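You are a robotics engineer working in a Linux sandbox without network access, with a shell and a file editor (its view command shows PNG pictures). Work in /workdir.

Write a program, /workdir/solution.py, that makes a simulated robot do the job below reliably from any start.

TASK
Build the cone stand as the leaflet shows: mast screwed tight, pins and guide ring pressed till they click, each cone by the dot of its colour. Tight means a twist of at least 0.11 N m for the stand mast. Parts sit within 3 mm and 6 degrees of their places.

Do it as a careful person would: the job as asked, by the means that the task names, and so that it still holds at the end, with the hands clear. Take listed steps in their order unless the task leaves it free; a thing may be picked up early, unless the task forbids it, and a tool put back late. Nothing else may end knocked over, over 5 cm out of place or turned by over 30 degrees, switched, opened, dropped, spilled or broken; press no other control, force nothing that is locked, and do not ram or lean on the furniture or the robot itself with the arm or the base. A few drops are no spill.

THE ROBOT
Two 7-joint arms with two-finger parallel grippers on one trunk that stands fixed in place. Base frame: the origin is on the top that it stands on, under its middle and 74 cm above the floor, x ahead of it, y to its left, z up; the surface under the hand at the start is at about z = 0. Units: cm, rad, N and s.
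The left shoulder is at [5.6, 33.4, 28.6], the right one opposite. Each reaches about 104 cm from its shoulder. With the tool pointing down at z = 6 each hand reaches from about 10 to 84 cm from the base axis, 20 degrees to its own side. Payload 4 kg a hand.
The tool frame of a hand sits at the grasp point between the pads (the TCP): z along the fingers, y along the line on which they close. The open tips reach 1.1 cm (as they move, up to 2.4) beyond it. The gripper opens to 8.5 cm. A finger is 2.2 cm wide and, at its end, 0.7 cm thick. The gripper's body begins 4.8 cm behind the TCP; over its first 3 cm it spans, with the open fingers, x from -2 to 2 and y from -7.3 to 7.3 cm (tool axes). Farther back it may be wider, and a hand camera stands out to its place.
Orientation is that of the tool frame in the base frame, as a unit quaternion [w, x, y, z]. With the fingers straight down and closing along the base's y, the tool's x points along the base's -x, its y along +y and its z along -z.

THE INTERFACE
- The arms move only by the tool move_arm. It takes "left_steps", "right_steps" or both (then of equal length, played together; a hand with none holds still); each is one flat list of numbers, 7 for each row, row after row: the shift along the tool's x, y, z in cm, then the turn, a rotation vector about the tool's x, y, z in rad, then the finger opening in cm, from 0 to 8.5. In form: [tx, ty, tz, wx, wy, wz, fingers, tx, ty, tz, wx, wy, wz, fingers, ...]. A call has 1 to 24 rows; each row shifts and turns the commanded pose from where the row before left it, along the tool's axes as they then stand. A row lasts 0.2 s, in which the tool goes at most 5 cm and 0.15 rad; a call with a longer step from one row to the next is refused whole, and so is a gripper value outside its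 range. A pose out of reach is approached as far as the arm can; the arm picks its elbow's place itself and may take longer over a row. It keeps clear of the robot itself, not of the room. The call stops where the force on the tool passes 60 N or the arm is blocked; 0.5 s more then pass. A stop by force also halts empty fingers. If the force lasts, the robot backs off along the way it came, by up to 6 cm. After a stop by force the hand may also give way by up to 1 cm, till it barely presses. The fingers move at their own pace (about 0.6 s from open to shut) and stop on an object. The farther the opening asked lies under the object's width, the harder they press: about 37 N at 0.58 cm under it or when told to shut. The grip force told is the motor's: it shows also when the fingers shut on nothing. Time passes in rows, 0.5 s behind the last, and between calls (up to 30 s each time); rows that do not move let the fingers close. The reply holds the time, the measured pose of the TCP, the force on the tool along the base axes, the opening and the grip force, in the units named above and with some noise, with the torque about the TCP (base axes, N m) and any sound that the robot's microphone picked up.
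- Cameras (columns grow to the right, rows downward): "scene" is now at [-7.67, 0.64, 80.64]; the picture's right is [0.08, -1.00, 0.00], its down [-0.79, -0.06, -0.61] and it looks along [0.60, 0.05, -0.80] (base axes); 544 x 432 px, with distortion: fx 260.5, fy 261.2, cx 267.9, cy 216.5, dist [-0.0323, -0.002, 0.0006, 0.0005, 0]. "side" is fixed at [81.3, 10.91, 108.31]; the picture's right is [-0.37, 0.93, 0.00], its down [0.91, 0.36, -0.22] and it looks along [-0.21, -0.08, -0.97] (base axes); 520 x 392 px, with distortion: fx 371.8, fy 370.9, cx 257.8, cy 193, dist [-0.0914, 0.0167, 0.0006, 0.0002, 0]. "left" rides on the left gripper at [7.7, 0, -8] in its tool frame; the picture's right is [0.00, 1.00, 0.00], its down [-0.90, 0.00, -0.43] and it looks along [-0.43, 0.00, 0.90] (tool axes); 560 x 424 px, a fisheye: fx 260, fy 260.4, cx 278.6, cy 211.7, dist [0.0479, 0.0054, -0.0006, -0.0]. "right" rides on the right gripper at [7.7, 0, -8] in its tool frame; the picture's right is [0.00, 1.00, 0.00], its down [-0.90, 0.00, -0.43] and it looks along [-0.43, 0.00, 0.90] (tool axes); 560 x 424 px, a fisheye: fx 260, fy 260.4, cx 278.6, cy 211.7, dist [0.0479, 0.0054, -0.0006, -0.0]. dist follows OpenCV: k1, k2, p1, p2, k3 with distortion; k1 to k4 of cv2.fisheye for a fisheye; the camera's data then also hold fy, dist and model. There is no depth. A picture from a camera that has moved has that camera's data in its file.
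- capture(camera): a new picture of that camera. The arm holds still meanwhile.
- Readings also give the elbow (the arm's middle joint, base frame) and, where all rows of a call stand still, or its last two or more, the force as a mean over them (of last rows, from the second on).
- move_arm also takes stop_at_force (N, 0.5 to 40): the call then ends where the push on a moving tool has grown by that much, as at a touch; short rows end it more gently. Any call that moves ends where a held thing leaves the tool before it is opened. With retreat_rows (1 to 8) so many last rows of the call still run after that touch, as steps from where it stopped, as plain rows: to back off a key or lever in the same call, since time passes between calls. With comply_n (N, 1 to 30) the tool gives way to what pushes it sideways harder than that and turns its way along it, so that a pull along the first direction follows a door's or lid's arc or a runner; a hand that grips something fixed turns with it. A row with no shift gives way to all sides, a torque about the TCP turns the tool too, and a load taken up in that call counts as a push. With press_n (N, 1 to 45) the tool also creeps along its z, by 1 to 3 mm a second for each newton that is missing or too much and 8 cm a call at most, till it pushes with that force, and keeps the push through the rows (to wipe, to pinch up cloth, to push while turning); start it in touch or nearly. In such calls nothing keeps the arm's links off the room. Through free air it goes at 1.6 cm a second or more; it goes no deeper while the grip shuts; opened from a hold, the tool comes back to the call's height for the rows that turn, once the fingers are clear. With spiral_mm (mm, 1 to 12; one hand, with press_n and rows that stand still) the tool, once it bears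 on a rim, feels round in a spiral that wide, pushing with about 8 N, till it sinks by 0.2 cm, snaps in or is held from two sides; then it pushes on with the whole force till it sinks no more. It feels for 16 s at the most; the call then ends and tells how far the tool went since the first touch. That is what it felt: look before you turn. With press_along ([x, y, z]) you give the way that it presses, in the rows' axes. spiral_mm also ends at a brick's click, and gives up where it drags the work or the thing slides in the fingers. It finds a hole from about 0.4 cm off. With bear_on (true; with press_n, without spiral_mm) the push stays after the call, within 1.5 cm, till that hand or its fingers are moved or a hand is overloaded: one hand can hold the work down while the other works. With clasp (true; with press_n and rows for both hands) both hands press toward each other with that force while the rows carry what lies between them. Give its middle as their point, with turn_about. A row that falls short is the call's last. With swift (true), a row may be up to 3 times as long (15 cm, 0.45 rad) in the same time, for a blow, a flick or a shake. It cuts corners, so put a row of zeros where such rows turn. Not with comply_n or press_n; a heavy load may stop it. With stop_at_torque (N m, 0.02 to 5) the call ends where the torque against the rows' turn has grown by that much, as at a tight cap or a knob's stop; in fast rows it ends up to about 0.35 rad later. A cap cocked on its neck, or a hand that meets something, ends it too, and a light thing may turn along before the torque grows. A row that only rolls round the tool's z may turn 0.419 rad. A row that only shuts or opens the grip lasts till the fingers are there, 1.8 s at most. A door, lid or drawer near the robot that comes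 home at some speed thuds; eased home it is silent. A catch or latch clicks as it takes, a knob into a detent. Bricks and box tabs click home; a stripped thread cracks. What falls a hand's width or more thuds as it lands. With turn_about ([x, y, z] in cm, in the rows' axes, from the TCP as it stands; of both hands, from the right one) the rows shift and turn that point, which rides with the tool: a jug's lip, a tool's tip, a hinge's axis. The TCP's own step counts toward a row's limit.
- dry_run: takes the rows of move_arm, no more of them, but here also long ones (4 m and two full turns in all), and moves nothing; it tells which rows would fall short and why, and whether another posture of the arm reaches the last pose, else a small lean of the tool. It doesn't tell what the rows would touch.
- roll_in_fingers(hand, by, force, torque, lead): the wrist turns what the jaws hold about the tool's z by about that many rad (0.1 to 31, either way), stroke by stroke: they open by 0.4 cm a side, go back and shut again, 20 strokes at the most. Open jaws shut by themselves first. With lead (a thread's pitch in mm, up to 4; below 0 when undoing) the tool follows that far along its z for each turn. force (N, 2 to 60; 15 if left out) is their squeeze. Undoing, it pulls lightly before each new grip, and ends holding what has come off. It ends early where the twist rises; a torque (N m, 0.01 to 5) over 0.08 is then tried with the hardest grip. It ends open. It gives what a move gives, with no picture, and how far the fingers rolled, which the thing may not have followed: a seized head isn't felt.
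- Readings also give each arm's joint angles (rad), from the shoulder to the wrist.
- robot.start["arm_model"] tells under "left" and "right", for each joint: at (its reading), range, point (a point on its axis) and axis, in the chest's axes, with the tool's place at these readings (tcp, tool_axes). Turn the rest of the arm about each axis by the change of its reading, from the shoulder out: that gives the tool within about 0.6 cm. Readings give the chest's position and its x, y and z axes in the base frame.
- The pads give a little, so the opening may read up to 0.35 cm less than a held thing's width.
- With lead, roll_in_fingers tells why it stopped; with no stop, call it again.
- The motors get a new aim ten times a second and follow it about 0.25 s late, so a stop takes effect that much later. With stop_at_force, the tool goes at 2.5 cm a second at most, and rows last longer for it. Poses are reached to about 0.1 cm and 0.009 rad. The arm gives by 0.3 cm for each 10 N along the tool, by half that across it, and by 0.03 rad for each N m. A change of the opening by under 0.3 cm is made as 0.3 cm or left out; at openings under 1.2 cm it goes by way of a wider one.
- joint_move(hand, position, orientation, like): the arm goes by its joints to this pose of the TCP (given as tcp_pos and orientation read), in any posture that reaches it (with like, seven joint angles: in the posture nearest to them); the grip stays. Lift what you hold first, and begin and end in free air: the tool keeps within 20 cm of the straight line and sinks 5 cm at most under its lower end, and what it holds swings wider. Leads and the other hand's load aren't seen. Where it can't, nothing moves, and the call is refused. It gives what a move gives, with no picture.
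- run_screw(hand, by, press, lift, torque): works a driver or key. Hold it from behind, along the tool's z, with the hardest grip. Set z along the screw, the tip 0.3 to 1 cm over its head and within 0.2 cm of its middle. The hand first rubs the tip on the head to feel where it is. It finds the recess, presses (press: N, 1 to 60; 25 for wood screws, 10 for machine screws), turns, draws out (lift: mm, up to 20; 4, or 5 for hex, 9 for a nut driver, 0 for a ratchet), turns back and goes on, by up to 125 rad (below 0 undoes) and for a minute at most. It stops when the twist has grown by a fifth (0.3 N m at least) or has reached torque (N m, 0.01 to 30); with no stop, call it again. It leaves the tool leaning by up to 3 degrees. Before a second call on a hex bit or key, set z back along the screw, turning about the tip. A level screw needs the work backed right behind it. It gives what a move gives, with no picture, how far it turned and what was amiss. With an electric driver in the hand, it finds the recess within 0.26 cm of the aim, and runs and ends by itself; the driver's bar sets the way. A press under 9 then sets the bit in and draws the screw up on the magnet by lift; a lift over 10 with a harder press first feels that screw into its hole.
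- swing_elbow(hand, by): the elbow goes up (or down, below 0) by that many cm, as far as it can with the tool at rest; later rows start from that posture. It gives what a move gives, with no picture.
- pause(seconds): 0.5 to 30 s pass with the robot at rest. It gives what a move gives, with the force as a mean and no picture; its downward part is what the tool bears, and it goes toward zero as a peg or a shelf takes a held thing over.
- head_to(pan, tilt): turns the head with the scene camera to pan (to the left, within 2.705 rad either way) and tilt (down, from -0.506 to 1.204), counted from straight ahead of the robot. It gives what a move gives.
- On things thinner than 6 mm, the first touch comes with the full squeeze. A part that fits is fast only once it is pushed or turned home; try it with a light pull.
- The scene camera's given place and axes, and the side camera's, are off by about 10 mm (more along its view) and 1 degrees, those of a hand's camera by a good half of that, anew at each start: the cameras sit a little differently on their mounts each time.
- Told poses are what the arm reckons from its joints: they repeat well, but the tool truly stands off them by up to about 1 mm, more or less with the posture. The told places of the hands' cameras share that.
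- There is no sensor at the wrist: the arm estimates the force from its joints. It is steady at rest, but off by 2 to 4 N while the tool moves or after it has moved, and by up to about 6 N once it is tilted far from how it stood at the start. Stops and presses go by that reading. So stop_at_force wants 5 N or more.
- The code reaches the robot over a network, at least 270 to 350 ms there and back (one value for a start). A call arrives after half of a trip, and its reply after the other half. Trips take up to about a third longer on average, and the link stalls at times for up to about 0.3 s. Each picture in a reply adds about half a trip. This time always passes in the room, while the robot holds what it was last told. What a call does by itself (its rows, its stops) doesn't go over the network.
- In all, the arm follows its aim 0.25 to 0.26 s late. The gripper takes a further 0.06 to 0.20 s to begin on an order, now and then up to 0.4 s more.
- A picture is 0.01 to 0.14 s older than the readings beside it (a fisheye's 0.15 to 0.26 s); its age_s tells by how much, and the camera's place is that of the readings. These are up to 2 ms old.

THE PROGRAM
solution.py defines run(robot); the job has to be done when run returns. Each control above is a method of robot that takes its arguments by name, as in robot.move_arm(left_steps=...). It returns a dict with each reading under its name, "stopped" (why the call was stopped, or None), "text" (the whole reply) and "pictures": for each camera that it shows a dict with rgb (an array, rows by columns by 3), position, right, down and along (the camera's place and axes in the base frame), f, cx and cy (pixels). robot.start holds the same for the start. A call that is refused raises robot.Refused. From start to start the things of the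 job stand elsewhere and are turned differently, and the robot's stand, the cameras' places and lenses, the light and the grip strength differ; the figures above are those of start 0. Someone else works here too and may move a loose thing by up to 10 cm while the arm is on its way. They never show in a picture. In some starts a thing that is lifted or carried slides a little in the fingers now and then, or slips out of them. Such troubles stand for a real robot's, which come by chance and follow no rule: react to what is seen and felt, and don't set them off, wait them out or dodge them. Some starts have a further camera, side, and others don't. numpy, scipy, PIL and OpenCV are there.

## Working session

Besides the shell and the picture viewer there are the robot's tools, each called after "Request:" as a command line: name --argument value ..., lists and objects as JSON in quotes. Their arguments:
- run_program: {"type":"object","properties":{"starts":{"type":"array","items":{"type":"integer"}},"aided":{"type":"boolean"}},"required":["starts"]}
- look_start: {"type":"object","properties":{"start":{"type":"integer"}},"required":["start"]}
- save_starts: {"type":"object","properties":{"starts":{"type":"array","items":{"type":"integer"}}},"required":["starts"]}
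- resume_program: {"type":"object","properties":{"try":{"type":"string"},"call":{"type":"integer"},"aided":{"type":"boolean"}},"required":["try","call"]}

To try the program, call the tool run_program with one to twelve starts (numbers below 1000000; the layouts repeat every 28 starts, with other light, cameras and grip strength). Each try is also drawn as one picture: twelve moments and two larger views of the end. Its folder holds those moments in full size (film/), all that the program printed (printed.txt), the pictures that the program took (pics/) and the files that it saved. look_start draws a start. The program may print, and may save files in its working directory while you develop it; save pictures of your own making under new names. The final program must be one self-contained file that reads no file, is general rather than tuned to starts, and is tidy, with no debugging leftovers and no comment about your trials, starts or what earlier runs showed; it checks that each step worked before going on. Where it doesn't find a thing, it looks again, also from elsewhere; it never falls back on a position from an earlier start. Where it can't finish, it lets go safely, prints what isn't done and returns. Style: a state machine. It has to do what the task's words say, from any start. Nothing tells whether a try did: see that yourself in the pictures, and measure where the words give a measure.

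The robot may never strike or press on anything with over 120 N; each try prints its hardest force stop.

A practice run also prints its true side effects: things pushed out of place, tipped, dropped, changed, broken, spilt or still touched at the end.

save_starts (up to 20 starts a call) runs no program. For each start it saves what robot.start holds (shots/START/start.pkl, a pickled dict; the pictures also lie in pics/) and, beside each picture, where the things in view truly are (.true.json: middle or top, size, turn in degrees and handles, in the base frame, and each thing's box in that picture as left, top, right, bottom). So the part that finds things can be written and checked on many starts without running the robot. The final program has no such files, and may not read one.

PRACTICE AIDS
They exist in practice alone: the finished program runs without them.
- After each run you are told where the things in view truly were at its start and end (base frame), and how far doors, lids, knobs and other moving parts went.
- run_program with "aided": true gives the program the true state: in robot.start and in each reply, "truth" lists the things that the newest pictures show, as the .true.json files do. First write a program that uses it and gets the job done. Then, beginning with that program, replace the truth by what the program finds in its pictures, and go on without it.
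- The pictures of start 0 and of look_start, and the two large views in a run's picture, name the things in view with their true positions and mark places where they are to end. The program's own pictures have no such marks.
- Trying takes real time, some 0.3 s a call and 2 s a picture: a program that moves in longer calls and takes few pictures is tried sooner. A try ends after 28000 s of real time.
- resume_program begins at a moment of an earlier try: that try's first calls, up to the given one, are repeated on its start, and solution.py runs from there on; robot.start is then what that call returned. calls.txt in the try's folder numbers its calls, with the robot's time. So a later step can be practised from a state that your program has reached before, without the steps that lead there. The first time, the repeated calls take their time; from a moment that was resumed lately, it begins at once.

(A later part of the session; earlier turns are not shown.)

```bash
cd /workdir; ls -la runs/012_start4; cut -c1-200 runs/012_start4/printed.txt | head -290
```

```text
total 1612
drwxr-xr-x  4 agent agent    4096 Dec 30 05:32 .
drwxr-xr-x 15 agent agent    4096 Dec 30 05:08 ..
-rw-r--r--  1 agent agent    8492 Jan  1  1970 calls.txt
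drwxr-xr-x  2 agent agent    4096 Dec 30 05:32 film
-rw-r--r--  1 agent agent 1508081 Jan  1  1970 film.png
drwxr-xr-x  2 agent agent    4096 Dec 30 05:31 pics
-rw-r--r--  1 agent agent   23937 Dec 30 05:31 printed.txt
-rw-r--r--  1 agent agent   83159 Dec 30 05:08 solution.py
    20s [10] cpu  1.3 overlook base [47.5, 5.0, 0.0] 0.0 leaflet [18.5, 4.0, 0.0] 96
    67s [36] cpu  3.9 calibrate base [47.62, 3.51, 0.0] -1.8 leaflet [18.5, 3.0, 0.0] 96
    90s [53] cpu  5.9 survey red  [49.8, -21.9, 5.3] | yell [43.9, -36.4, 5.0] | gree [50.7, -13.9, 5.4] | blue [48.9, -29.5, 5.4] | hold [57.0, -15.0, 2.7] | hold [60.2, -23.0, 2.6] | hold [55.8, -30
    90s [53] cpu  0.1 choose mast at [60.82, 31.22, 2.53] left cost 0.3 lean 90 -> [47.62, 3.51, 2.3]
      fit fit_resting mast share 0.84 moved [0.16, -0.05, -0.05] [-1.1, 0.1, 0.2]
    99s [56] cpu  0.1 approach [61.01, 31.17, 2.63]
   109s [61] cpu  0.0 grasp op 1.56 in hand [-10.19, -0.05, 0.99] axis [1.0, 0.004, -0.001] base [47.62, 3.51, 0.0] -1.8
      fit check_load mast share 0.82 moved [-0.0, -0.42, -0.34] [-1.6, 0.3, 0.0]
      fit check_load mast share 0.74 moved [-0.02, -0.08, -0.04] [0.1, 0.1, 0.1]
   138s [80] cpu  0.5 hand_over op 2.16 in hand [-0.11, -0.02, 18.69] axis [-0.001, 0.002, -1.0] base [47.62, 3.51, 0.0] -1.8
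   151s [85] cpu  0.1 carry 
      [88] move_arm {'stop_at_force': 6} row 16 (left hand): the force on the tool changed by as much as was asked; the commanded pose now lies on the row's line, as far along as the tool got  
   162s [89] cpu  0.1 steady 
      fit check_load mast share 0.96 moved [-0.0, 0.0, 0.07] [0.5, 0.6, 0.0]
      [91] move_arm    at [-0.04, 0.07, 4.89] ax [0.001, -0.002] F [0.6, 0.1, -0.1] op 2.16
      [92] move_arm    at [0.0, 0.04, 3.82] ax [0.001, -0.004] F [0.9, -0.9, -0.1] op 2.16
      [93] move_arm    at [-0.03, -0.15, 3.75] ax [0.001, 0.006] F [1.6, -0.8, 0.2] op 2.16
      [94] move_arm    at [0.02, 0.04, 3.78] ax [0.001, -0.004] F [-0.6, -1.8, 0.0] op 2.16
      [95] move_arm    at [0.01, -0.06, 3.88] ax [-0.001, 0.005] F [0.9, -0.8, 0.4] op 2.16
      [96] move_arm    at [-0.06, 0.06, 3.75] ax [0.001, -0.004] F [0.5, -1.0, 0.5] op 2.16
   168s [96] cpu  0.2 align op 2.16 in hand [0.13, 0.0, 18.62] axis [-0.014, 0.0, -1.0] base [47.59, 3.52, 0.0] -1.7
      [97] move_arm {'stop_at_force': 6} row 7 (right hand): the force on the tool changed by as much as was asked; the commanded pose now lies on the row's line, as far along as the tool got  at [0.0
   171s [97] cpu  0.0 insert 
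      [101] roll_in_fingers {'hand': 'right', 'by': 8, 'lead': 1.25, 'torque': 0.22} the twist at the wrist rose to the torque asked for  
   294s [101] cpu  0.2 screw 
   299s [104] cpu  0.0 release 
      fit verify mast share 0.75 moved [-0.01, -0.0, 0.14] [0.1, -0.1, -0.0]
mast: 0.14 cm from its place
   299s [105] cpu  0.1 verify 
   299s [105] cpu  0.3 choose pin at [43.55, 44.36, 5.45] left cost 0.9 lean 0 -> [52.76, 8.28, 0.6]
      fit fit_resting pin share 0.92 moved [0.07, 0.05, -0.01] [-0.0, 0.1, 0.0]
   308s [110] cpu  0.1 approach [43.62, 44.41, 5.43]
   320s [119] cpu  0.0 grasp op 0.8 in hand [-0.07, 0.01, 7.73] axis [0.002, -0.002, -1.0] base [47.57, 3.47, 0.0] -2.2
   324s [121] cpu  0.1 carry 
      fit check_load pin share 0.89 moved [-0.05, -0.0, -0.02] [-0.1, 0.5, -0.0]
      [123] move_arm    at [0.02, 0.07, 3.36] ax [-0.002, -0.002] F [-0.4, 1.1, 2.0] op 0.8
      [124] move_arm    at [0.01, 0.03, 2.17] ax [-0.002, 0.002] F [-0.3, 2.2, 2.1] op 0.8
      [125] move_arm    at [-0.01, -0.13, 2.21] ax [0.0, 0.004] F [-0.2, 1.7, 2.4] op 0.8
      [126] move_arm    at [-0.01, 0.07, 2.2] ax [0.001, -0.006] F [0.1, 1.7, 2.0] op 0.8
      [127] move_arm    at [0.13, -0.01, 2.16] ax [0.0, 0.004] F [-0.3, 1.9, 2.5] op 0.8
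      [128] move_arm    at [-0.11, 0.06, 2.18] ax [0.001, -0.006] F [-0.7, 1.7, 2.9] op 0.8
   331s [128] cpu  0.1 align op 0.8 in hand [-0.18, 0.03, 7.75] axis [0.01, -0.004, -1.0] base [47.5, 3.61, 0.0] -1.7
      [129] move_arm {'stop_at_force': 6} row 6 (left hand): the force on the tool changed by as much as was asked; the commanded pose now lies on the row's line, as far along as the tool got  at [0.0
   333s [129] cpu  0.0 insert 
      [130] move_arm {'press_n': 16}   at [0.02, -0.04, 1.15] ax [-0.002, -0.002] F [-3.2, 2.3, 15.7] op 0.8
      [131] move_arm {'press_n': 24}  snap at [0.09, -0.03, 0.77] ax [-0.002, 0.0] F [-5.2, 1.7, 25.1] op 0.8
   337s [131] cpu  0.0 click 
   340s [133] cpu  0.0 release 
      fit verify pin share 0.91 moved [-0.01, -0.04, -0.12] [0.4, 0.3, -0.0]
pin: 0.13 cm from its place
   340s [134] cpu  0.1 verify 
   340s [134] cpu  0.3 choose pin at [47.73, 43.89, 5.58] left cost 0.9 lean 0 -> [52.32, -1.49, 0.6]
      fit fit_resting pin share 0.93 moved [0.09, 0.09, -0.02] [0.0, 0.1, 0.0]
   345s [137] cpu  0.2 approach [47.82, 43.98, 5.56]
   354s [143] cpu  0.0 grasp op 0.8 in hand [0.01, 0.04, 7.77] axis [-0.004, -0.005, -1.0] base [47.44, 3.63, 0.0] -1.4
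   360s [145] cpu  0.5 carry 
      fit check_load pin share 0.91 moved [-0.04, 0.0, -0.03] [0.0, 0.4, 0.0]
      [147] move_arm    at [-0.04, 0.01, 3.31] ax [0.004, 0.001] F [-0.7, 0.3, 2.8] op 0.8
      [148] move_arm    at [0.04, -0.02, 2.17] ax [-0.004, 0.001] F [-1.0, 0.1, 2.7] op 0.8
      [149] move_arm    at [0.03, -0.09, 2.27] ax [-0.0, 0.001] F [-0.9, -0.6, 2.8] op 0.8
      [150] move_arm    at [-0.03, 0.06, 2.1] ax [0.004, 0.001] F [-1.3, -0.1, 2.3] op 0.8
      [151] move_arm    at [0.01, -0.05, 2.19] ax [-0.004, 0.003] F [-1.2, 0.0, 2.2] op 0.8
      [152] move_arm    at [-0.01, 0.13, 2.26] ax [0.004, -0.009] F [-0.7, 0.3, 2.1] op 0.8
   367s [152] cpu  0.1 align op 0.8 in hand [-0.08, 0.03, 7.8] axis [0.004, -0.005, -1.0] base [47.43, 3.63, 0.0] -1.3
      [153] move_arm {'stop_at_force': 6} row 5 (left hand): the force on the tool changed by as much as was asked; the commanded pose now lies on the row's line, as far along as the tool got  at [0.0
   369s [153] cpu  0.0 insert 
      [154] move_arm {'press_n': 16}   at [0.06, 0.0, 1.37] ax [0.004, -0.003] F [-3.0, 1.3, 15.4] op 0.8
      [155] move_arm {'press_n': 24}  snap at [0.22, -0.02, 0.88] ax [-0.002, -0.001] F [-4.0, 2.6, 23.3] op 0.8
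   373s [155] cpu  0.0 click 
   376s [157] cpu  0.0 release 
      fit verify pin share 0.91 moved [-0.01, -0.06, -0.29] [0.5, 0.8, -0.0]
pin: 0.31 cm from its place
   376s [158] cpu  0.1 verify 
   376s [158] cpu  0.3 choose pin at [51.86, 43.46, 5.48] left cost 1.4 lean 7 -> [42.5, 8.81, 0.6]
      fit fit_resting pin share 0.98 moved [0.16, 0.07, -0.03] [-0.0, 0.1, 0.0]
   382s [161] cpu  0.3 approach [52.01, 43.54, 5.45]
   394s [170] cpu  0.0 grasp op 0.8 in hand [0.91, 0.0, 7.7] axis [-0.121, -0.001, -0.993] base [47.38, 3.7, 0.0] -1.3
   398s [172] cpu  0.1 carry 
      fit check_load pin share 0.37 moved [-0.01, -0.04, 0.01] [-0.6, 0.1, 0.0]
      [174] move_arm    at [-0.03, 0.1, 3.32] ax [0.003, -0.004] F [1.5, 1.7, 1.9] op 0.8
      [175] move_arm    at [0.0, 0.01, 2.19] ax [-0.007, -0.001] F [0.6, 2.0, 1.6] op 0.8
      [176] move_arm    at [0.01, 0.01, 2.22] ax [0.003, -0.001] F [0.9, 2.0, 1.5] op 0.8
   402s [176] cpu  0.2 align op 0.8 in hand [0.8, 0.02, 7.7] axis [-0.111, -0.002, -0.994] base [47.42, 3.71, 0.0] -1.4
      [177] move_arm {'stop_at_force': 6} row 4 (left hand): the force on the tool changed by as much as was asked; the commanded pose now lies on the row's line, as far along as the tool got  at [0.0
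      [178] move_arm {'press_n': 12}   at [0.02, -0.0, 1.44] ax [0.004, -0.002] F [-0.8, 3.7, 11.5] op 0.8
      [179] move_arm {'stop_at_force': 6} row 3 (left hand): the force on the tool changed by as much as was asked; the commanded pose now lies on the row's line, as far along as the tool got  at [0.0
   407s [179] cpu  0.0 insert 
      [180] move_arm {'press_n': 16}   at [0.04, 0.01, 1.29] ax [0.003, 0.002] F [-0.9, 5.3, 16.6] op 0.8
      [181] move_arm {'press_n': 24}   at [0.08, -0.0, 1.23] ax [0.006, 0.002] F [-2.8, 5.8, 24.9] op 0.8
      [182] move_arm {'press_n': 31}  snap at [0.08, -0.02, 0.84] ax [0.003, 0.005] F [-4.7, 6.0, 31.6] op 0.8
   413s [182] cpu  0.0 click 
   417s [184] cpu  0.0 release 
      fit verify pin share 0.69 moved [0.06, -0.02, -0.03] [0.0, 0.3, -0.0]
pin: 0.04 cm from its place
   417s [185] cpu  0.1 verify 
   417s [185] cpu  0.2 choose pin at [55.98, 43.05, 5.41] left cost 0.5 lean 0 -> [42.32, -1.19, 0.6]
      fit fit_resting pin share 1.00 moved [0.05, -0.03, -0.02] [0.1, 0.1, 0.0]
   424s [188] cpu  0.1 approach [56.03, 43.02, 5.4]
   434s [195] cpu  0.0 grasp op 0.8 in hand [-0.02, 0.01, 7.76] axis [0.006, -0.001, -1.0] base [47.43, 3.69, 0.0] -1.3
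   440s [197] cpu  0.6 carry 
      fit check_load pin share 0.90 moved [-0.0, 0.04, -0.02] [0.2, 0.1, -0.0]
      [199] move_arm    at [-0.07, 0.02, 3.3] ax [-0.003, 0.003] F [-0.3, 1.7, 1.2] op 0.8
      [200] move_arm    at [0.06, 0.07, 2.14] ax [-0.002, -0.007] F [-1.0, 0.8, 1.0] op 0.8
      [201] move_arm    at [0.07, -0.02, 2.26] ax [-0.001, 0.003] F [-0.2, 0.9, 0.5] op 0.8
      [202] move_arm    at [-0.04, -0.01, 2.25] ax [-0.001, 0.003] F [-0.1, 0.9, 0.9] op 0.8
      [203] move_arm    at [-0.04, 0.0, 2.13] ax [-0.001, 0.003] F [0.0, 0.8, 1.2] op 0.8
      [204] move_arm    at [0.07, 0.04, 2.16] ax [0.004, -0.001] F [-0.6, 1.3, 2.0] op 0.8
   447s [204] cpu  0.2 align op 0.8 in hand [-0.09, 0.03, 7.79] axis [0.01, -0.004, -1.0] base [47.35, 3.77, 0.0] -1.4
      [205] move_arm {'stop_at_force': 6} row 5 (left hand): the force on the tool changed by as much as was asked; the commanded pose now lies on the row's line, as far along as the tool got  at [-0.
   448s [205] cpu  0.0 insert 
      [206] move_arm {'press_n': 16}   at [0.05, -0.11, 1.22] ax [0.004, 0.001] F [-2.1, 2.0, 15.4] op 0.8
      [207] move_arm {'press_n': 24}  snap at [0.08, -0.18, 0.76] ax [0.004, 0.001] F [-4.3, 3.1, 25.1] op 0.8
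   452s [207] cpu  0.0 click 
   456s [209] cpu  0.0 release 
      fit verify pin share 0.99 moved [0.04, 0.01, -0.04] [0.1, 0.2, -0.0]
pin: 0.05 cm from its place
   456s [210] cpu  0.1 verify 
   456s [210] cpu  0.6 choose holder at [61.67, -38.84, 2.26] right cost 0.5 lean 0 -> [52.45, 8.68, 2.1]
      fit fit_resting holder share 0.78 moved [0.05, 0.35, 0.03] [-0.0, -0.0, 0.0]
   466s [215] cpu  0.3 approach [61.72, -38.48, 2.3]
   479s [224] cpu  0.0 grasp op 2.28 in hand [0.04, -0.0, 4.3] axis [-0.006, 0.001, -1.0] base [47.34, 3.79, 0.0] -1.3
   487s [227] cpu  0.4 carry 
      fit check_load holder share 0.55 moved [0.0, -0.02, -0.12] [-1.7, -0.0, -0.0]
      [229] move_arm    at [0.01, -0.0, 10.94] ax [0.004, 0.008] F [0.1, -1.3, 0.8] op 2.28
      [230] move_arm    at [0.01, -0.07, 9.74] ax [-0.004, -0.006] F [0.0, -0.4, 0.7] op 2.28
      [231] move_arm    at [-0.03, 0.1, 9.83] ax [0.004, 0.003] F [-0.6, -0.6, -0.6] op 2.28
      [232] move_arm    at [0.09, -0.05, 9.79] ax [-0.004, -0.006] F [-1.3, 0.0, -1.1] op 2.28
      [233] move_arm    at [-0.09, -0.04, 9.75] ax [0.003, 0.004] F [-1.1, -0.8, -0.4] op 2.28
      [234] move_arm    at [0.04, 0.1, 9.84] ax [0.004, 0.003] F [-0.7, -1.4, -0.5] op 2.28
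   494s [234] cpu  0.2 align op 2.28 in hand [-0.09, 0.0, 4.42] axis [0.024, -0.0, -1.0] base [47.42, 3.57, 0.0] -1.8
      [235] move_arm {'stop_at_force': 6}   at [0.02, -0.06, 2.89] ax [0.006, 0.004] F [0.8, -2.1, 1.5] op 2.2
      [236] move_arm {'stop_at_force': 6}   at [0.05, 0.01, 1.76] ax [0.0, 0.004] F [-0.8, -2.8, 2.2] op 2.2
   501s [236] cpu  0.0 insert 
   504s [238] cpu  0.0 release 
      fit verify holder share 0.82 moved [0.04, 0.03, -0.19] [0.3, 0.0, -0.0]
holder: 0.20 cm from its place
   504s [239] cpu  0.1 verify 
   504s [239] cpu  0.4 choose holder at [60.17, -23.0, 2.63] right cost 0.7 lean 0 -> [52.31, -1.58, 2.1]
      fit fit_resting holder share 0.69 moved [0.11, 0.05, -0.01] [0.0, 0.0, 0.0]
   513s [243] cpu  0.5 approach [60.28, -22.95, 2.62]
   525s [252] cpu  0.0 grasp op 2.32 in hand [-0.02, 0.01, 4.2] axis [0.001, -0.003, -1.0] base [47.45, 3.57, 0.0] -1.7
   529s [254] cpu  0.1 carry 
      fit check_load holder share 0.94 moved [-0.05, 0.0, 0.01] [-0.0, 0.5, 0.0]
      [256] move_arm    at [-0.02, 0.07, 10.91] ax [0.001, -0.001] F [0.0, -0.7, 0.6] op 2.32
      [257] move_arm    at [-0.01, -0.05, 9.78] ax [0.001, -0.001] F [-0.3, 0.8, 1.4] op 2.32
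      [258] move_arm    at [0.0, 0.01, 9.83] ax [0.001, 0.009] F [0.9, 0.3, 0.4] op 2.32
      [259] move_arm    at [-0.01, -0.04, 9.75] ax [0.001, -0.001] F [0.6, 0.0, 0.5] op 2.32
      [260] move_arm    at [-0.0, -0.04, 9.78] ax [0.001, -0.001] F [0.5, 0.1, 0.5] op 2.32
      [261] move_arm    at [0.04, 0.05, 9.85] ax [-0.007, -0.001] F [0.1, -0.2, 0.4] op 2.32
   535s [261] cpu  0.2 align op 2.32 in hand [-0.09, 0.01, 4.19] axis [0.009, -0.003, -1.0] base [47.48, 3.64, 0.0] -1.7
      [262] move_arm {'stop_at_force': 6}   at [0.11, 0.07, 2.92] ax [-0.007, -0.001] F [-1.3, -1.5, 1.3] op 2.32
      [263] move_arm {'stop_at_force': 6} row 4 (right hand): the force on the tool changed by as much as was asked; the commanded pose now lies on the row's line, as far along as the tool got  at [0.
   543s [263] cpu  0.0 insert 
   546s [265] cpu  0.0 release 
      fit verify holder share 0.67 moved [0.03, 0.07, -0.14] [0.2, -0.2, 0.0]
holder: 0.16 cm from its place
   546s [266] cpu  0.2 verify 
   546s [266] cpu  0.4 choose holder at [57.01, -15.0, 2.67] right cost 1.0 lean 0 -> [42.62, 8.77, 2.1]
      fit fit_resting holder share 0.86 moved [0.11, -0.17, -0.02] [-0.0, 0.1, -0.0]
   549s [269] cpu  0.3 approach [57.12, -15.18, 2.65]
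   558s [274] cpu  0.0 grasp op 2.32 in hand [0.04, -0.01, 4.24] axis [0.005, 0.002, -1.0] base [47.48, 3.63, 0.0] -1.7
   563s [276] cpu  0.8 carry 
      fit check_load holder share 0.49 moved [0.0, -0.09, -0.02] [-1.1, -0.0, 0.0]
      [278] move_arm    at [0.01, -0.03, 10.92] ax [-0.005, 0.002] F [-0.3, -0.1, -0.9] op 2.32
      [279] move_arm    at [0.04, 0.04, 9.8] ax [0.002, 0.001] F [-0.1, -0.8, 0.8] op 2.32
      [280] move_arm    at [0.03, 0.02, 9.82] ax [0.002, 0.001] F [-0.2, -0.7, 0.8] op 2.32
      [281] move_arm    at [-0.0, -0.05, 9.79] ax [-0.008, 0.002] F [-0.2, 0.0, 0.2] op 2.32
      [282] move_arm    at [-0.03, -0.01, 9.76] ax [0.002, -0.008] F [0.1, -0.5, 0.1] op 2.32
      [283] move_arm    at [0.02, 0.06, 9.75] ax [0.002, 0.001] F [-0.5, -0.5, 0.2] op 2.32
   570s [283] cpu  0.2 align op 2.32 in hand [-0.12, 0.0, 4.27] axis [0.025, 0.0, -1.0] base [47.45, 3.56, 0.0] -1.6
      [284] move_arm {'stop_at_force': 6}   at [0.01, -0.01, 2.58] ax [0.002, 0.001] F [0.2, -1.2, 1.1] op 2.32
      [285] move_arm {'stop_at_force': 6} row 3 (right hand): the force on the tool changed by as much as was asked; the commanded pose now lies on the row's line, as far along as the tool got  at [0.
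   577s [285] cpu  0.0 insert 
   580s [287] cpu  0.0 release 
      fit verify holder share 0.87 moved [0.03, 0.01, -0.14] [0.1, 0.1, -0.0]
holder: 0.14 cm from its place
   580s [288] cpu  0.1 verify 
   580s [288] cpu  0.3 choose holder at [55.78, -30.04, 2.27] right cost 1.8 lean 7 -> [42.33, -1.29, 2.1]
      fit fit_resting holder share 0.89 moved [-0.18, 0.04, 0.04] [0.0, -0.0, 0.0]
   588s [291] cpu  1.1 approach [55.6, -30.0, 2.31]
   600s [300] cpu  0.0 grasp op 2.24 in hand [0.38, 0.0, 4.21] axis [-0.125, -0.001, -0.992] base [47.47, 3.56, 0.0] -1.6
   605s [302] cpu  0.4 carry 
      fit check_load holder share 0.58 moved [-0.01, 0.06, -0.05] [1.1, 0.2, -0.0]
      [304] move_arm    at [-0.04, -0.03, 10.86] ax [-0.001, 0.003] F [-0.7, -0.3, 0.0] op 2.24
      [305] move_arm    at [-0.01, 0.0, 9.84] ax [0.005, 0.001] F [0.3, 1.0, 0.2] op 2.24
   607s [305] cpu  0.1 align op 2.24 in hand [0.25, -0.0, 4.27] axis [-0.106, -0.0, -0.994] base [47.48, 3.58, 0.0] -1.6
      [306] move_arm {'stop_at_force': 6}   at [-0.06, 0.09, 2.85] ax [0.004, -0.003] F [-0.4, 3.6, 1.5] op 2.24
      [307] move_arm {'stop_at_force': 6}   at [-0.04, 0.1, 1.76] ax [0.004, -0.003] F [0.1, 1.9, 2.9] op 2.24
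   615s [307] cpu  0.0 insert 
   618s [309] cpu  0.0 release 
      fit verify holder share 0.70 moved [0.03, -0.01, -0.2] [-0.0, 0.3, 0.0]
holder: 0.21 cm from its place
   618s [310] cpu  0.2 verify 
   618s [310] cpu  0.1 choose yellow cone at [43.91, -36.4, 5.01] right cost 0.7 lean 0 -> [52.62, 8.42, 2.4]
      fit fit_resting yellow cone share 0.47 moved [-0.03, 0.29, 0.03] [0.1, -0.0, -0.0]
   624s [313] cpu  0.2 approach [43.87, -36.11, 5.05]
   636s [321] cpu  0.0 grasp op 3.88 in hand [-0.02, -0.0, 8.77] axis [0.002, 0.0, -1.0] base [47.48, 3.55, 0.0] -1.6
   642s [323] cpu  0.6 carry 
      fit check_load yellow cone share 0.53 moved [-0.04, 0.03, 0.21] [0.9, -0.5, 0.0]
      [325] move_arm    at [-0.02, 0.0, 10.94] ax [0.003, 0.001] F [0.5, 0.7, -0.5] op 3.88
      [326] move_arm    at [-0.03, 0.02, 9.77] ax [0.003, 0.001] F [-0.7, 0.7, -0.4] op 3.88
      [327] move_arm    at [0.03, 0.02, 9.77] ax [-0.005, 0.001] F [-0.7, 0.3, -1.1] op 3.88
      [328] move_arm    at [0.02, -0.1, 9.82] ax [-0.005, 0.001] F [-1.0, -0.5, -1.2] op 3.88
      [329] move_arm    at [-0.06, -0.02, 9.77] ax [0.005, 0.003] F [-1.2, -0.2, 0.1] op 3.88
      [330] move_arm    at [-0.04, 0.11, 9.82] ax [0.003, -0.009] F [-1.1, -0.2, -0.2] op 3.88
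   649s [330] cpu  0.2 align op 3.88 in hand [0.01, -0.15, 8.56] axis [-0.006, 0.015, -1.0] base [47.44, 3.56, 0.0] -1.5
      [331] move_arm {'stop_at_force': 6}   at [-0.11, 0.04, 2.83] ax [0.005, -0.009] F [-0.2, 0.5, 0.3] op 3.88
      [332] move_arm {'stop_at_force': 6}   at [0.07, 0.15, 2.16] ax [-0.003, -0.009] F [-0.8, 0.9, 1.8] op 3.88
   656s [332] cpu  0.0 insert 
   659s [334] cpu  0.0 release 
      fit verify yellow cone share 0.70 moved [0.04, 0.0, -0.29] [0.9, -0.3, -0.0]
yellow cone: 0.32 cm from its place
   659s [335] cpu  0.1 verify 
   659s [335] cpu  0.1 choose red cone at [49.84, -21.86, 5.29] right cost 0.5 lean 0 -> [52.29, -1.55, 2.4]
      fit fit_resting red cone share 0.46 moved [-0.02, -0.06, 0.02] [0.0, 0.0, 0.0]
   665s [338] cpu  0.5 approach [49.82, -21.92, 5.31]
   674s [343] cpu  0.0 grasp op 3.84 in hand [0.02, 0.02, 8.71] axis [-0.0, -0.003, -1.0] base [47.43, 3.58, 0.0] -1.5
   679s [345] cpu  0.2 carry 
      fit check_load red cone share 0.61 moved [-0.09, -0.02, 0.13] [-0.6, -0.3, 0.0]
      [347] move_arm    at [0.03, -0.05, 10.9] ax [-0.004, 0.004] F [-0.6, -0.8, 0.5] op 3.84
      [348] move_arm    at [0.0, 0.09, 9.81] ax [0.004, -0.006] F [0.5, 0.1, -0.5] op 3.84
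      [349] move_arm    at [-0.03, -0.08, 9.8] ax [0.004, 0.004] F [0.5, 0.7, -1.0] op 3.84
      [350] move_arm    at [0.05, -0.0, 9.79] ax [-0.004, 0.004] F [0.1, 0.8, -0.6] op 3.84
      [351] move_arm    at [-0.03, -0.0, 9.83] ax [-0.002, -0.004] F [0.0, 0.8, -1.5] op 3.84
   684s [351] cpu  0.2 align op 3.84 in hand [-0.01, 0.13, 8.58] axis [-0.006, -0.014, -1.0] base [47.48, 3.57, 0.0] -1.5
      [352] move_arm {'stop_at_force': 6}   at [-0.05, -0.04, 2.77] ax [-0.002, -0.004] F [-0.5, 1.0, -0.4] op 3.84
      [353] move_arm {'stop_at_force': 6}   at [-0.06, -0.01, 2.33] ax [0.004, -0.006] F [-1.4, 0.4, 4.0] op 3.84
   691s [353] cpu  0.0 insert 
   695s [355] cpu  0.0 release 
      fit verify red cone share 0.58 moved [0.05, 0.13, -0.28] [1.1, -0.3, -0.0]
red cone: 0.41 cm from its place
   695s [356] cpu  0.2 verify 
   695s [356] cpu  0.3 choose green cone at [50.69, -13.92, 5.39] right cost 0.5 lean 0 -> [42.63, 8.72, 2.4]
      fit fit_resting green cone share 0.44 moved [-0.04, 0.1, -0.01] [-0.0, 0.1, 0.0]
   700s [359] cpu  0.1 approach [50.64, -13.83, 5.38]
   711s [366] cpu  0.0 grasp op 3.72 in hand [-0.03, -0.02, 8.68] axis [0.004, 0.003, -1.0] base [47.49, 3.59, 0.0] -1.5
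   719s [369] cpu  0.5 carry 
      fit check_load green cone share 0.54 moved [-0.01, -0.01, 0.12] [1.2, 0.3, 0.0]
      [371] move_arm    at [0.01, 0.06, 10.92] ax [-0.003, -0.002] F [-0.5, -0.4, -0.5] op 3.72
      [372] move_arm    at [0.05, 0.01, 9.84] ax [-0.003, -0.002] F [-0.8, -0.8, -0.1] op 3.72
      [373] move_arm    at [-0.06, 0.01, 9.75] ax [0.008, -0.002] F [-0.1, -0.5, 0.0] op 3.72
      [374] move_arm    at [-0.03, -0.07, 9.83] ax [-0.002, 0.008] F [0.7, -0.9, -0.2] op 3.72
      [375] move_arm    at [0.01, -0.01, 9.82] ax [-0.003, -0.002] F [0.4, -0.8, 0.2] op 3.72
   725s [375] cpu  0.2 align op 3.72 in hand [0.13, -0.08, 8.56] axis [-0.016, 0.008, -1.0] base [47.47, 3.55, 0.0] -1.5
      [376] move_arm {'stop_at_force': 6}   at [0.1, -0.03, 2.81] ax [-0.003, -0.002] F [1.0, 0.4, -0.4] op 3.72
      [377] move_arm {'stop_at_force': 6} row 3 (right hand): the force on the tool changed by as much as was asked; the commanded pose now lies on the row's line, as far along as the tool got  at [0.
   732s [377] cpu  0.0 insert 
   736s [379] cpu  0.0 release 
      fit verify green cone share 0.63 moved [0.07, 0.02, -0.08] [0.2, 0.3, -0.0]
green cone: 0.10 cm from its place
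   736s [380] cpu  0.2 verify 
   736s [380] cpu  0.2 choose blue cone at [48.91, -29.54, 5.45] right cost 0.6 lean 0 -> [42.32, -1.34, 2.4]
      fit fit_resting blue cone share 0.29 moved [0.08, 0.16, 0.0] [0.0, 0.0, -0.0]
   745s [384] cpu  0.6 approach [49.0, -29.38, 5.45]
   754s [389] cpu  0.0 grasp op 3.8 in hand [-0.03, -0.04, 8.71] axis [0.006, 0.005, -1.0] base [47.45, 3.53, 0.0] -1.5
   761s [392] cpu  0.0 carry 
      fit check_load blue cone share 0.20 moved [0.0, -0.11, 0.05] [-0.8, -0.2, -0.0]
   761s [393] cpu  0.1 align op 3.8 in hand [-0.25, -0.0, 8.66] axis [0.019, 0.001, -1.0] base [47.45, 3.53, 0.0] -1.5
align: the base is not where it was
   762s [394] cpu  0.0 recover 
   764s [396] cpu  0.0 carry 
      fit check_load blue cone share 0.38 moved [0.0, -0.05, -0.05] [-1.4, -0.4, -0.0]
   764s [397] cpu  0.1 align op 3.8 in hand [-0.5, 0.06, 8.7] axis [0.042, -0.006, -0.999] base [47.45, 3.53, 0.0] -1.5
align: the base is not where it was
   766s [398] cpu  0.0 recover 
   770s [400] cpu  0.0 carry 
      fit check_load blue cone share 0.29 moved [-0.07, 0.01, -0.01] [0.4, 1.1, 0.0]
   770s [401] cpu  0.1 align op 3.8 in hand [-0.72, 0.0, 8.7] axis [0.061, -0.0, -0.998] base [47.45, 3.53, 0.0] -1.5
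align: the base is not where it was
   771s [402] cpu  0.0 recover 
   775s [404] cpu  0.0 carry 
      fit check_load blue cone share 0.50 moved [0.0, 0.02, -0.05] [-0.7, -0.2, -0.0]
   775s [405] cpu  0.1 align op 3.8 in hand [-0.81, 0.03, 8.75] axis [0.073, -0.004, -0.997] base [47.45, 3.53, 0.0] -1.5
align: the base is not where it was
   777s [406] cpu  0.0 recover 
   780s [408] cpu  0.0 carry 
      fit check_load blue cone share 0.31 moved [0.0, 0.01, 0.0] [0.2, 0.1, 0.0]
   780s [409] cpu  0.1 align op 3.8 in hand [-0.82, -0.01, 8.75] axis [0.076, 0.0, -0.997] base [47.45, 3.53, 0.0] -1.5
align: the base is not where it was
   782s [410] cpu  0.0 recover 
   786s [412] cpu  0.0 carry 
      fit check_load blue cone share 0.49 moved [0.0, 0.0, -0.02] [-0.1, -0.2, -0.0]
   786s [413] cpu  0.1 align op 3.8 in hand [-0.84, 0.03, 8.76] axis [0.078, -0.004, -0.997] base [47.45, 3.53, 0.0] -1.5
align: the base is not where it was
   788s [414] cpu  0.0 recover 
   792s [416] cpu  0.1 carry 
      fit check_load blue cone share 0.32 moved [-0.0, 0.01, 0.01] [0.3, 0.2, 0.0]
   792s [417] cpu  0.1 align op 3.8 in hand [-0.88, -0.02, 8.75] axis [0.082, 0.001, -0.997] base [47.45, 3.53, 0.0] -1.5
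align: the base is not where it was
Not done: blue cone, guide ring
```

```bash
cd /workdir; sed -i 's/if not getattr(robot, .offline., False): pickle/if type(robot).__name__ != "Mock": pickle/' dev_tail.py; S='s/the force on the tool changed by as much as was asked; the commanded pose now lies on the row.s line, as far along as the tool got/touch/'; sed "$S" runs/012_start1/printed.txt | cut -c1-190 | head -135
```

```text
    20s [10] cpu  1.2 overlook base [50.75, 1.75, 0.0] 82.5 leaflet [19.0, -1.5, 0.0] 97
    66s [36] cpu  4.6 calibrate base [50.53, 2.42, 0.0] 83.8 leaflet [19.0, -2.0, 0.0] 96
   118s [68] cpu 15.8 survey red  [48.8, -21.8, 5.5] | gree [50.1, -12.6, 5.5] | hold [54.8, -20.7, 2.6] | hold [59.5, -14.6, 2.4] | hold [61.2, -38.5, 2.5] | hold [59.1, -29.6, 2.5] | pin [
   118s [68] cpu  0.1 choose mast at [62.43, 31.69, 2.08] left cost 0.3 lean 90 -> [50.53, 2.42, 2.3]
      fit fit_resting mast share 0.93 moved [-0.1, -0.16, 0.01] [0.5, 0.0, -0.2]
   128s [73] cpu  0.1 approach [62.31, 31.53, 2.02]
   141s [82] cpu  0.0 grasp op 1.55 in hand [-10.22, 0.02, 1.51] axis [1.0, -0.002, -0.007] base [50.53, 2.42, 0.0] 83.8
      fit check_load mast share 0.81 moved [-0.07, 0.08, 0.03] [-0.0, -0.1, -0.1]
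      fit check_load mast share 0.70 moved [0.0, -0.06, -0.04] [0.5, -0.2, -0.2]
   166s [97] cpu  0.5 hand_over op 2.16 in hand [0.02, 0.05, 18.68] axis [-0.005, -0.001, -1.0] base [50.53, 2.42, 0.0] 83.8
   179s [102] cpu  0.1 carry 
      [105] move_arm {'stop_at_force': 6} row 16 (left hand): touch  
   190s [106] cpu  0.1 steady 
      fit check_load mast share 0.90 moved [0.0, 0.01, 0.03] [-0.5, -0.4, -0.0]
      [108] move_arm    at [0.08, -0.04, 4.87] ax [-0.002, 0.002] F [-0.9, 0.1, -0.6] op 2.16
      [109] move_arm    at [-0.06, 0.2, 3.78] ax [0.0, -0.007] F [-0.7, -0.2, 0.4] op 2.16
      [110] move_arm    at [0.04, -0.09, 3.78] ax [0.0, 0.003] F [-2.2, -0.2, -0.7] op 2.16
      [111] move_arm    at [-0.01, -0.14, 3.84] ax [-0.002, 0.004] F [-1.0, 0.3, -1.3] op 2.16
      [112] move_arm    at [0.04, 0.14, 3.84] ax [0.001, -0.005] F [0.3, -0.2, -0.1] op 2.16
      [113] move_arm    at [0.03, -0.11, 3.78] ax [0.0, 0.003] F [-0.6, 0.5, 0.7] op 2.16
   196s [113] cpu  0.2 align op 2.16 in hand [-0.18, 0.02, 18.66] axis [0.006, 0.002, -1.0] base [50.49, 2.44, 0.0] 83.8
      [114] move_arm {'stop_at_force': 6} row 7 (right hand): touch  at [-0.11, -0.17, 2.87] ax [0.002, 0.003] F [1.0, 0.0, 0.3] op 2.16
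   198s [114] cpu  0.0 insert 
      [118] roll_in_fingers {'hand': 'right', 'by': 8, 'lead': 1.25, 'torque': 0.22} the twist at the wrist rose to the torque asked for  
   320s [118] cpu  0.1 screw 
   324s [121] cpu  0.0 release 
      fit verify mast share 0.80 moved [0.0, -0.08, 0.16] [0.2, -0.0, -0.0]
mast: 0.16 cm from its place
   324s [122] cpu  0.1 verify 
   324s [122] cpu  0.3 choose pin at [56.26, 42.92, 5.11] left cost 0.9 lean 0 -> [56.05, 6.83, 0.6]
      fit fit_resting pin share 0.89 moved [-0.16, -0.05, 0.01] [0.0, -0.1, -0.0]
   333s [127] cpu  0.2 approach [56.1, 42.87, 5.11]
   343s [134] cpu  0.0 grasp op 0.8 in hand [-0.05, 0.02, 7.75] axis [0.004, -0.002, -1.0] base [50.52, 2.44, 0.0] 83.5
   347s [136] cpu  0.0 carry 
      fit check_load pin share 0.90 moved [-0.03, 0.0, -0.03] [0.0, 0.4, -0.0]
      [138] move_arm    at [0.05, -0.02, 3.31] ax [-0.001, 0.004] F [0.5, -0.2, 0.9] op 0.8
      [139] move_arm    at [-0.02, -0.05, 2.16] ax [-0.001, 0.004] F [0.3, 0.3, -0.3] op 0.8
      [140] move_arm    at [-0.02, -0.0, 2.2] ax [0.0, -0.004] F [0.0, 0.4, 0.0] op 0.8
   350s [140] cpu  0.1 align op 0.8 in hand [-0.13, 0.02, 7.77] axis [0.01, -0.002, -1.0] base [50.56, 2.38, 0.0] 83.0
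      [141] move_arm {'stop_at_force': 6} row 6 (left hand): touch  at [-0.04, 0.01, 1.33] ax [0.0, -0.004] F [-0.1, 0.7, -0.4] op 0.8
   352s [141] cpu  0.0 insert 
      [142] move_arm {'press_n': 16}   at [-0.06, -0.07, 0.98] ax [0.004, -0.004] F [-2.3, -0.8, 14.7] op 0.8
      [143] move_arm {'press_n': 24}   at [-0.03, -0.43, 0.82] ax [0.005, 0.008] F [-0.4, -1.2, 22.8] op 0.8
      [144] move_arm {'press_n': 31}   at [-0.02, -0.51, 0.75] ax [0.005, 0.01] F [-2.3, -0.9, 30.7] op 0.8
      [145] move_arm {'press_n': 38}   at [-0.04, -0.57, -0.51] ax [0.005, 0.012] F [0.1, 0.7, 30.3] op 0.8
      [146] move_arm {'press_n': 45}  snap at [-0.06, -0.44, -2.77] ax [0.003, 0.008] F [-2.9, 1.9, 30.9] op 0.8
   362s [146] cpu  0.0 click 
   367s [148] cpu  0.0 release 
      fit verify pin share 0.88 moved [-0.01, 0.01, -0.03] [0.1, 0.1, -0.0]
pin: 0.04 cm from its place
   367s [149] cpu  0.1 verify 
   367s [149] cpu  0.2 choose pin at [51.99, 42.95, 4.99] left cost 0.9 lean 0 -> [54.87, -3.12, 0.6]
      fit fit_resting pin share 0.83 moved [-0.15, -0.14, 0.0] [0.0, -0.0, -0.0]
   371s [152] cpu  0.2 approach [51.84, 42.82, 5.0]
   382s [160] cpu  0.0 grasp op 0.8 in hand [0.01, -0.01, 7.68] axis [-0.003, 0.002, -1.0] base [50.49, 2.43, 0.0] 83.2
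   389s [162] cpu  0.8 carry 
      fit check_load pin share 0.95 moved [-0.0, -0.03, -0.11] [1.2, -0.1, 0.0]
      [164] move_arm    at [0.08, 0.03, 3.35] ax [-0.001, -0.003] F [0.8, -1.2, -1.0] op 0.8
      [165] move_arm    at [0.05, 0.03, 2.16] ax [-0.004, -0.001] F [-0.4, -0.6, -0.5] op 0.8
      [166] move_arm    at [-0.07, -0.06, 2.22] ax [0.007, -0.0] F [0.6, -0.7, -0.9] op 0.8
      [167] move_arm    at [0.02, 0.05, 2.16] ax [-0.003, 0.001] F [0.8, -0.2, -1.5] op 0.8
      [168] move_arm    at [0.01, -0.05, 2.19] ax [-0.003, 0.001] F [1.0, -0.7, -0.8] op 0.8
      [169] move_arm    at [-0.03, 0.04, 2.2] ax [-0.003, 0.001] F [1.2, -0.9, -0.7] op 0.8
   395s [169] cpu  0.2 align op 0.8 in hand [-0.11, -0.01, 7.79] axis [0.018, 0.001, -1.0] base [50.56, 2.46, 0.0] 83.3
      [170] move_arm {'stop_at_force': 6} row 5 (left hand): touch  at [0.05, 0.08, 1.46] ax [-0.005, -0.002] F [1.2, 0.0, 0.7] op 0.8
   397s [170] cpu  0.0 insert 
      [171] move_arm {'press_n': 16}   at [0.03, -0.07, 0.52] ax [0.002, -0.0] F [-1.4, 2.2, 12.1] op 0.8
      [172] move_arm {'press_n': 24}  snap at [-0.03, -0.07, 0.29] ax [0.004, -0.0] F [-6.3, 5.1, 25.1] op 0.8
   401s [172] cpu  0.0 click 
   405s [174] cpu  0.0 release 
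      fit verify pin share 1.00 moved [0.05, 0.0, -0.02] [0.1, 0.3, -0.0]
pin: 0.03 cm from its place
   405s [175] cpu  0.1 verify 
   405s [175] cpu  0.4 choose pin at [47.78, 42.9, 5.02] left cost 1.1 lean 0 -> [46.18, 8.02, 0.6]
      fit fit_resting pin share 0.92 moved [-0.14, -0.14, 0.01] [0.0, -0.1, 0.0]
   411s [178] cpu  0.7 approach [47.65, 42.76, 5.03]
   422s [186] cpu  0.0 grasp op 0.8 in hand [0.02, 0.0, 7.79] axis [-0.006, -0.0, -1.0] base [50.55, 2.47, 0.0] 83.2
   426s [188] cpu  0.1 carry 
      fit check_load pin share 0.74 moved [0.01, 0.05, -0.12] [-1.3, 0.1, -0.0]
      [190] move_arm    at [0.05, 0.03, 3.34] ax [0.003, 0.0] F [0.7, -0.4, 0.7] op 0.8
      [191] move_arm    at [0.02, -0.05, 2.24] ax [0.003, 0.003] F [0.3, -0.9, 0.3] op 0.8
      [192] move_arm    at [-0.08, 0.0, 2.2] ax [-0.003, -0.005] F [-0.4, 0.2, 0.2] op 0.8
      [193] move_arm    at [-0.09, -0.01, 2.21] ax [0.005, 0.004] F [1.1, 1.1, 0.8] op 0.8
      [194] move_arm    at [0.18, 0.07, 2.17] ax [-0.007, -0.006] F [1.1, 0.6, 0.3] op 0.8
      [195] move_arm    at [-0.03, 0.0, 2.18] ax [0.002, 0.004] F [1.2, 1.2, 0.9] op 0.8
   433s [195] cpu  0.1 align op 0.8 in hand [-0.1, 0.02, 7.91] axis [0.016, -0.002, -1.0] base [50.5, 2.41, 0.0] 83.1
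      [196] move_arm {'stop_at_force': 6} row 5 (left hand): touch  at [-0.02, -0.03, 1.5] ax [0.002, 0.004] F [0.5, -0.1, 1.0] op 0.8
      [197] move_arm {'press_n': 12}   at [-0.03, -0.05, 1.5] ax [0.0, 0.003] F [-1.5, 0.5, 10.6] op 0.8
      [198] move_arm {'stop_at_force': 6} row 3 (left hand): touch  at [-0.05, -0.08, 1.49] ax [0.002, 0.004] F [0.8, 0.3, 0.8] op 0.8
   438s [198] cpu  0.0 insert 
      [199] move_arm {'press_n': 16}   at [-0.05, -0.07, 1.49] ax [0.0, 0.003] F [-1.1, 0.8, 15.9] op 0.8
      [200] move_arm {'press_n': 24}   at [-0.04, -0.1, 1.51] ax [0.0, 0.003] F [-3.0, 1.3, 23.8] op 0.8
      [201] move_arm {'press_n': 31}   at [-0.23, -0.11, 1.43] ax [0.005, 0.002] F [-4.4, 0.3, 30.1] op 0.8
      [202] move_arm {'press_n': 38}   at [-0.43, -0.16, 1.17] ax [0.01, 0.005] F [-4.9, -2.8, 37.1] op 0.76
      [203] move_arm {'press_n': 45}   at [-0.6, -0.18, 0.28] ax [0.014, 0.006] F [-6.6, -4.8, 38.9] op 0.76
   448s [203] cpu  0.0 click 
click: the pin does not click
   449s [204] cpu  0.0 recover 
   451s [206] cpu  0.0 carry 
      fit check_load pin share 0.28 moved [-0.0, -0.04, 0.02] [-0.6, 0.1, 0.0]
      [208] move_arm    at [-0.09, -0.01, 3.3] ax [-0.001, 0.004] F [-1.4, 0.5, 1.1] op 0.76
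      [209] move_arm    at [-0.01, 0.0, 2.24] ax [0.002, -0.005] F [-1.1, -0.6, 0.8] op 0.76
   453s [209] cpu  0.1 align op 0.76 in hand [-0.22, 0.02, 7.89] axis [0.027, -0.002, -1.0] base [50.48, 2.38, 0.0] 83.1
      [210] move_arm {'stop_at_force': 6}   at [-0.06, -0.01, 0.33] ax [0.002, -0.005] F [-0.5, -0.7, 3.2] op 0.76
   455s [210] cpu  0.0 insert 
      [211] move_arm {'press_n': 16}   at [-0.05, -0.01, 0.32] ax [-0.0, -0.008] F [-3.3, 0.5, 16.4] op 0.76
      [212] move_arm {'press_n': 24}   at [-0.06, -0.03, 0.32] ax [0.003, -0.007] F [-5.1, -0.3, 24.2] op 0.76
      [213] move_arm {'press_n': 31}   at [-0.08, -0.07, 0.31] ax [0.001, -0.006] F [-5.0, 0.1, 31.5] op 0.76
      [214] move_arm {'press_n': 38}   at [-0.23, -0.09, 0.14] ax [0.004, -0.006] F [-5.8, -1.8, 37.6] op 0.76
      [215] move_arm {'press_n': 45}   at [-0.62, -0.06, -0.83] ax [0.014, -0.007] F [-7.2, -7.2, 38.4] op 0.76
   465s [215] cpu  0.0 click 
click: the pin does not click
   467s [216] cpu  0.0 recover 
   468s [218] cpu  0.0 carry 
      fit check_load pin share 0.37 moved [-0.0, -0.03, 0.01] [-0.3, 0.0, -0.0]
      [220] move_arm    at [0.07, 0.02, 3.24] ax [-0.004, 0.003] F [0.9, 0.5, -0.3] op 0.76
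      [221] move_arm    at [-0.04, -0.0, 2.3] ax [0.005, -0.007] F [1.0, 0.8, 0.0] op 0.76
      [222] move_arm    at [-0.07, 0.0, 2.2] ax [-0.004, 0.003] F [0.5, 0.7, 0.2] op 0.76
      [223] move_arm    at [0.04, -0.03, 2.16] ax [0.006, 0.002] F [-0.3, 0.3, -0.9] op 0.76
      [224] move_arm    at [-0.01, -0.04, 2.18] ax [-0.007, 0.003] F [0.9, 0.1, -0.7] op 0.76
      [225] move_arm    at [0.03, 0.01, 2.18] ax [0.006, -0.006] F [0.8, 0.0, -0.4] op 0.76
   475s [225] cpu  0.1 align op 0.76 in hand [-0.28, 0.02, 7.87] axis [0.032, -0.003, -1.0] base [50.51, 2.37, 0.0] 83.1
      [226] move_arm {'stop_at_force': 6}   at [0.02, 0.07, 0.25] ax [0.003, -0.006] F [-0.2, -1.2, 0.6] op 0.76
   477s [226] cpu  0.0 insert 
      [227] move_arm {'press_n': 16}   at [-0.04, 0.07, -0.84] ax [0.002, -0.008] F [-2.9, 1.0, 15.7] op 0.76
      [228] move_arm {'press_n': 24}   at [-0.03, 0.05, -0.85] ax [-0.001, -0.008] F [-4.7, 1.5, 23.4] op 0.76
      [229] move_arm {'press_n': 31}   at [-0.07, 0.02, -0.87] ax [-0.001, -0.011] F [-6.5, 1.8, 31.0] op 0.76
      [230] move_arm {'press_n': 38}   at [-0.37, 0.06, -1.08] ax [0.006, -0.009] F [-6.8, -3.7, 36.4] op 0.76
      [231] move_arm {'press_n': 45}   at [-0.59, 0.02, -1.3] ax [0.006, -0.006] F [-7.5, -6.2, 41.7] op 0.76
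   487s [231] cpu  0.0 click 
click: the pin does not click
   488s [232] cpu  0.0 recover 
   490s [234] cpu  0.0 carry 
      fit check_load pin share 0.16 moved [-0.01, -0.05, 0.02] [-0.7, 0.1, 0.0]
      [236] move_arm    at [0.02, -0.03, 3.3] ax [-0.006, -0.0] F [-1.0, -0.4, 0.2] op 0.76
```

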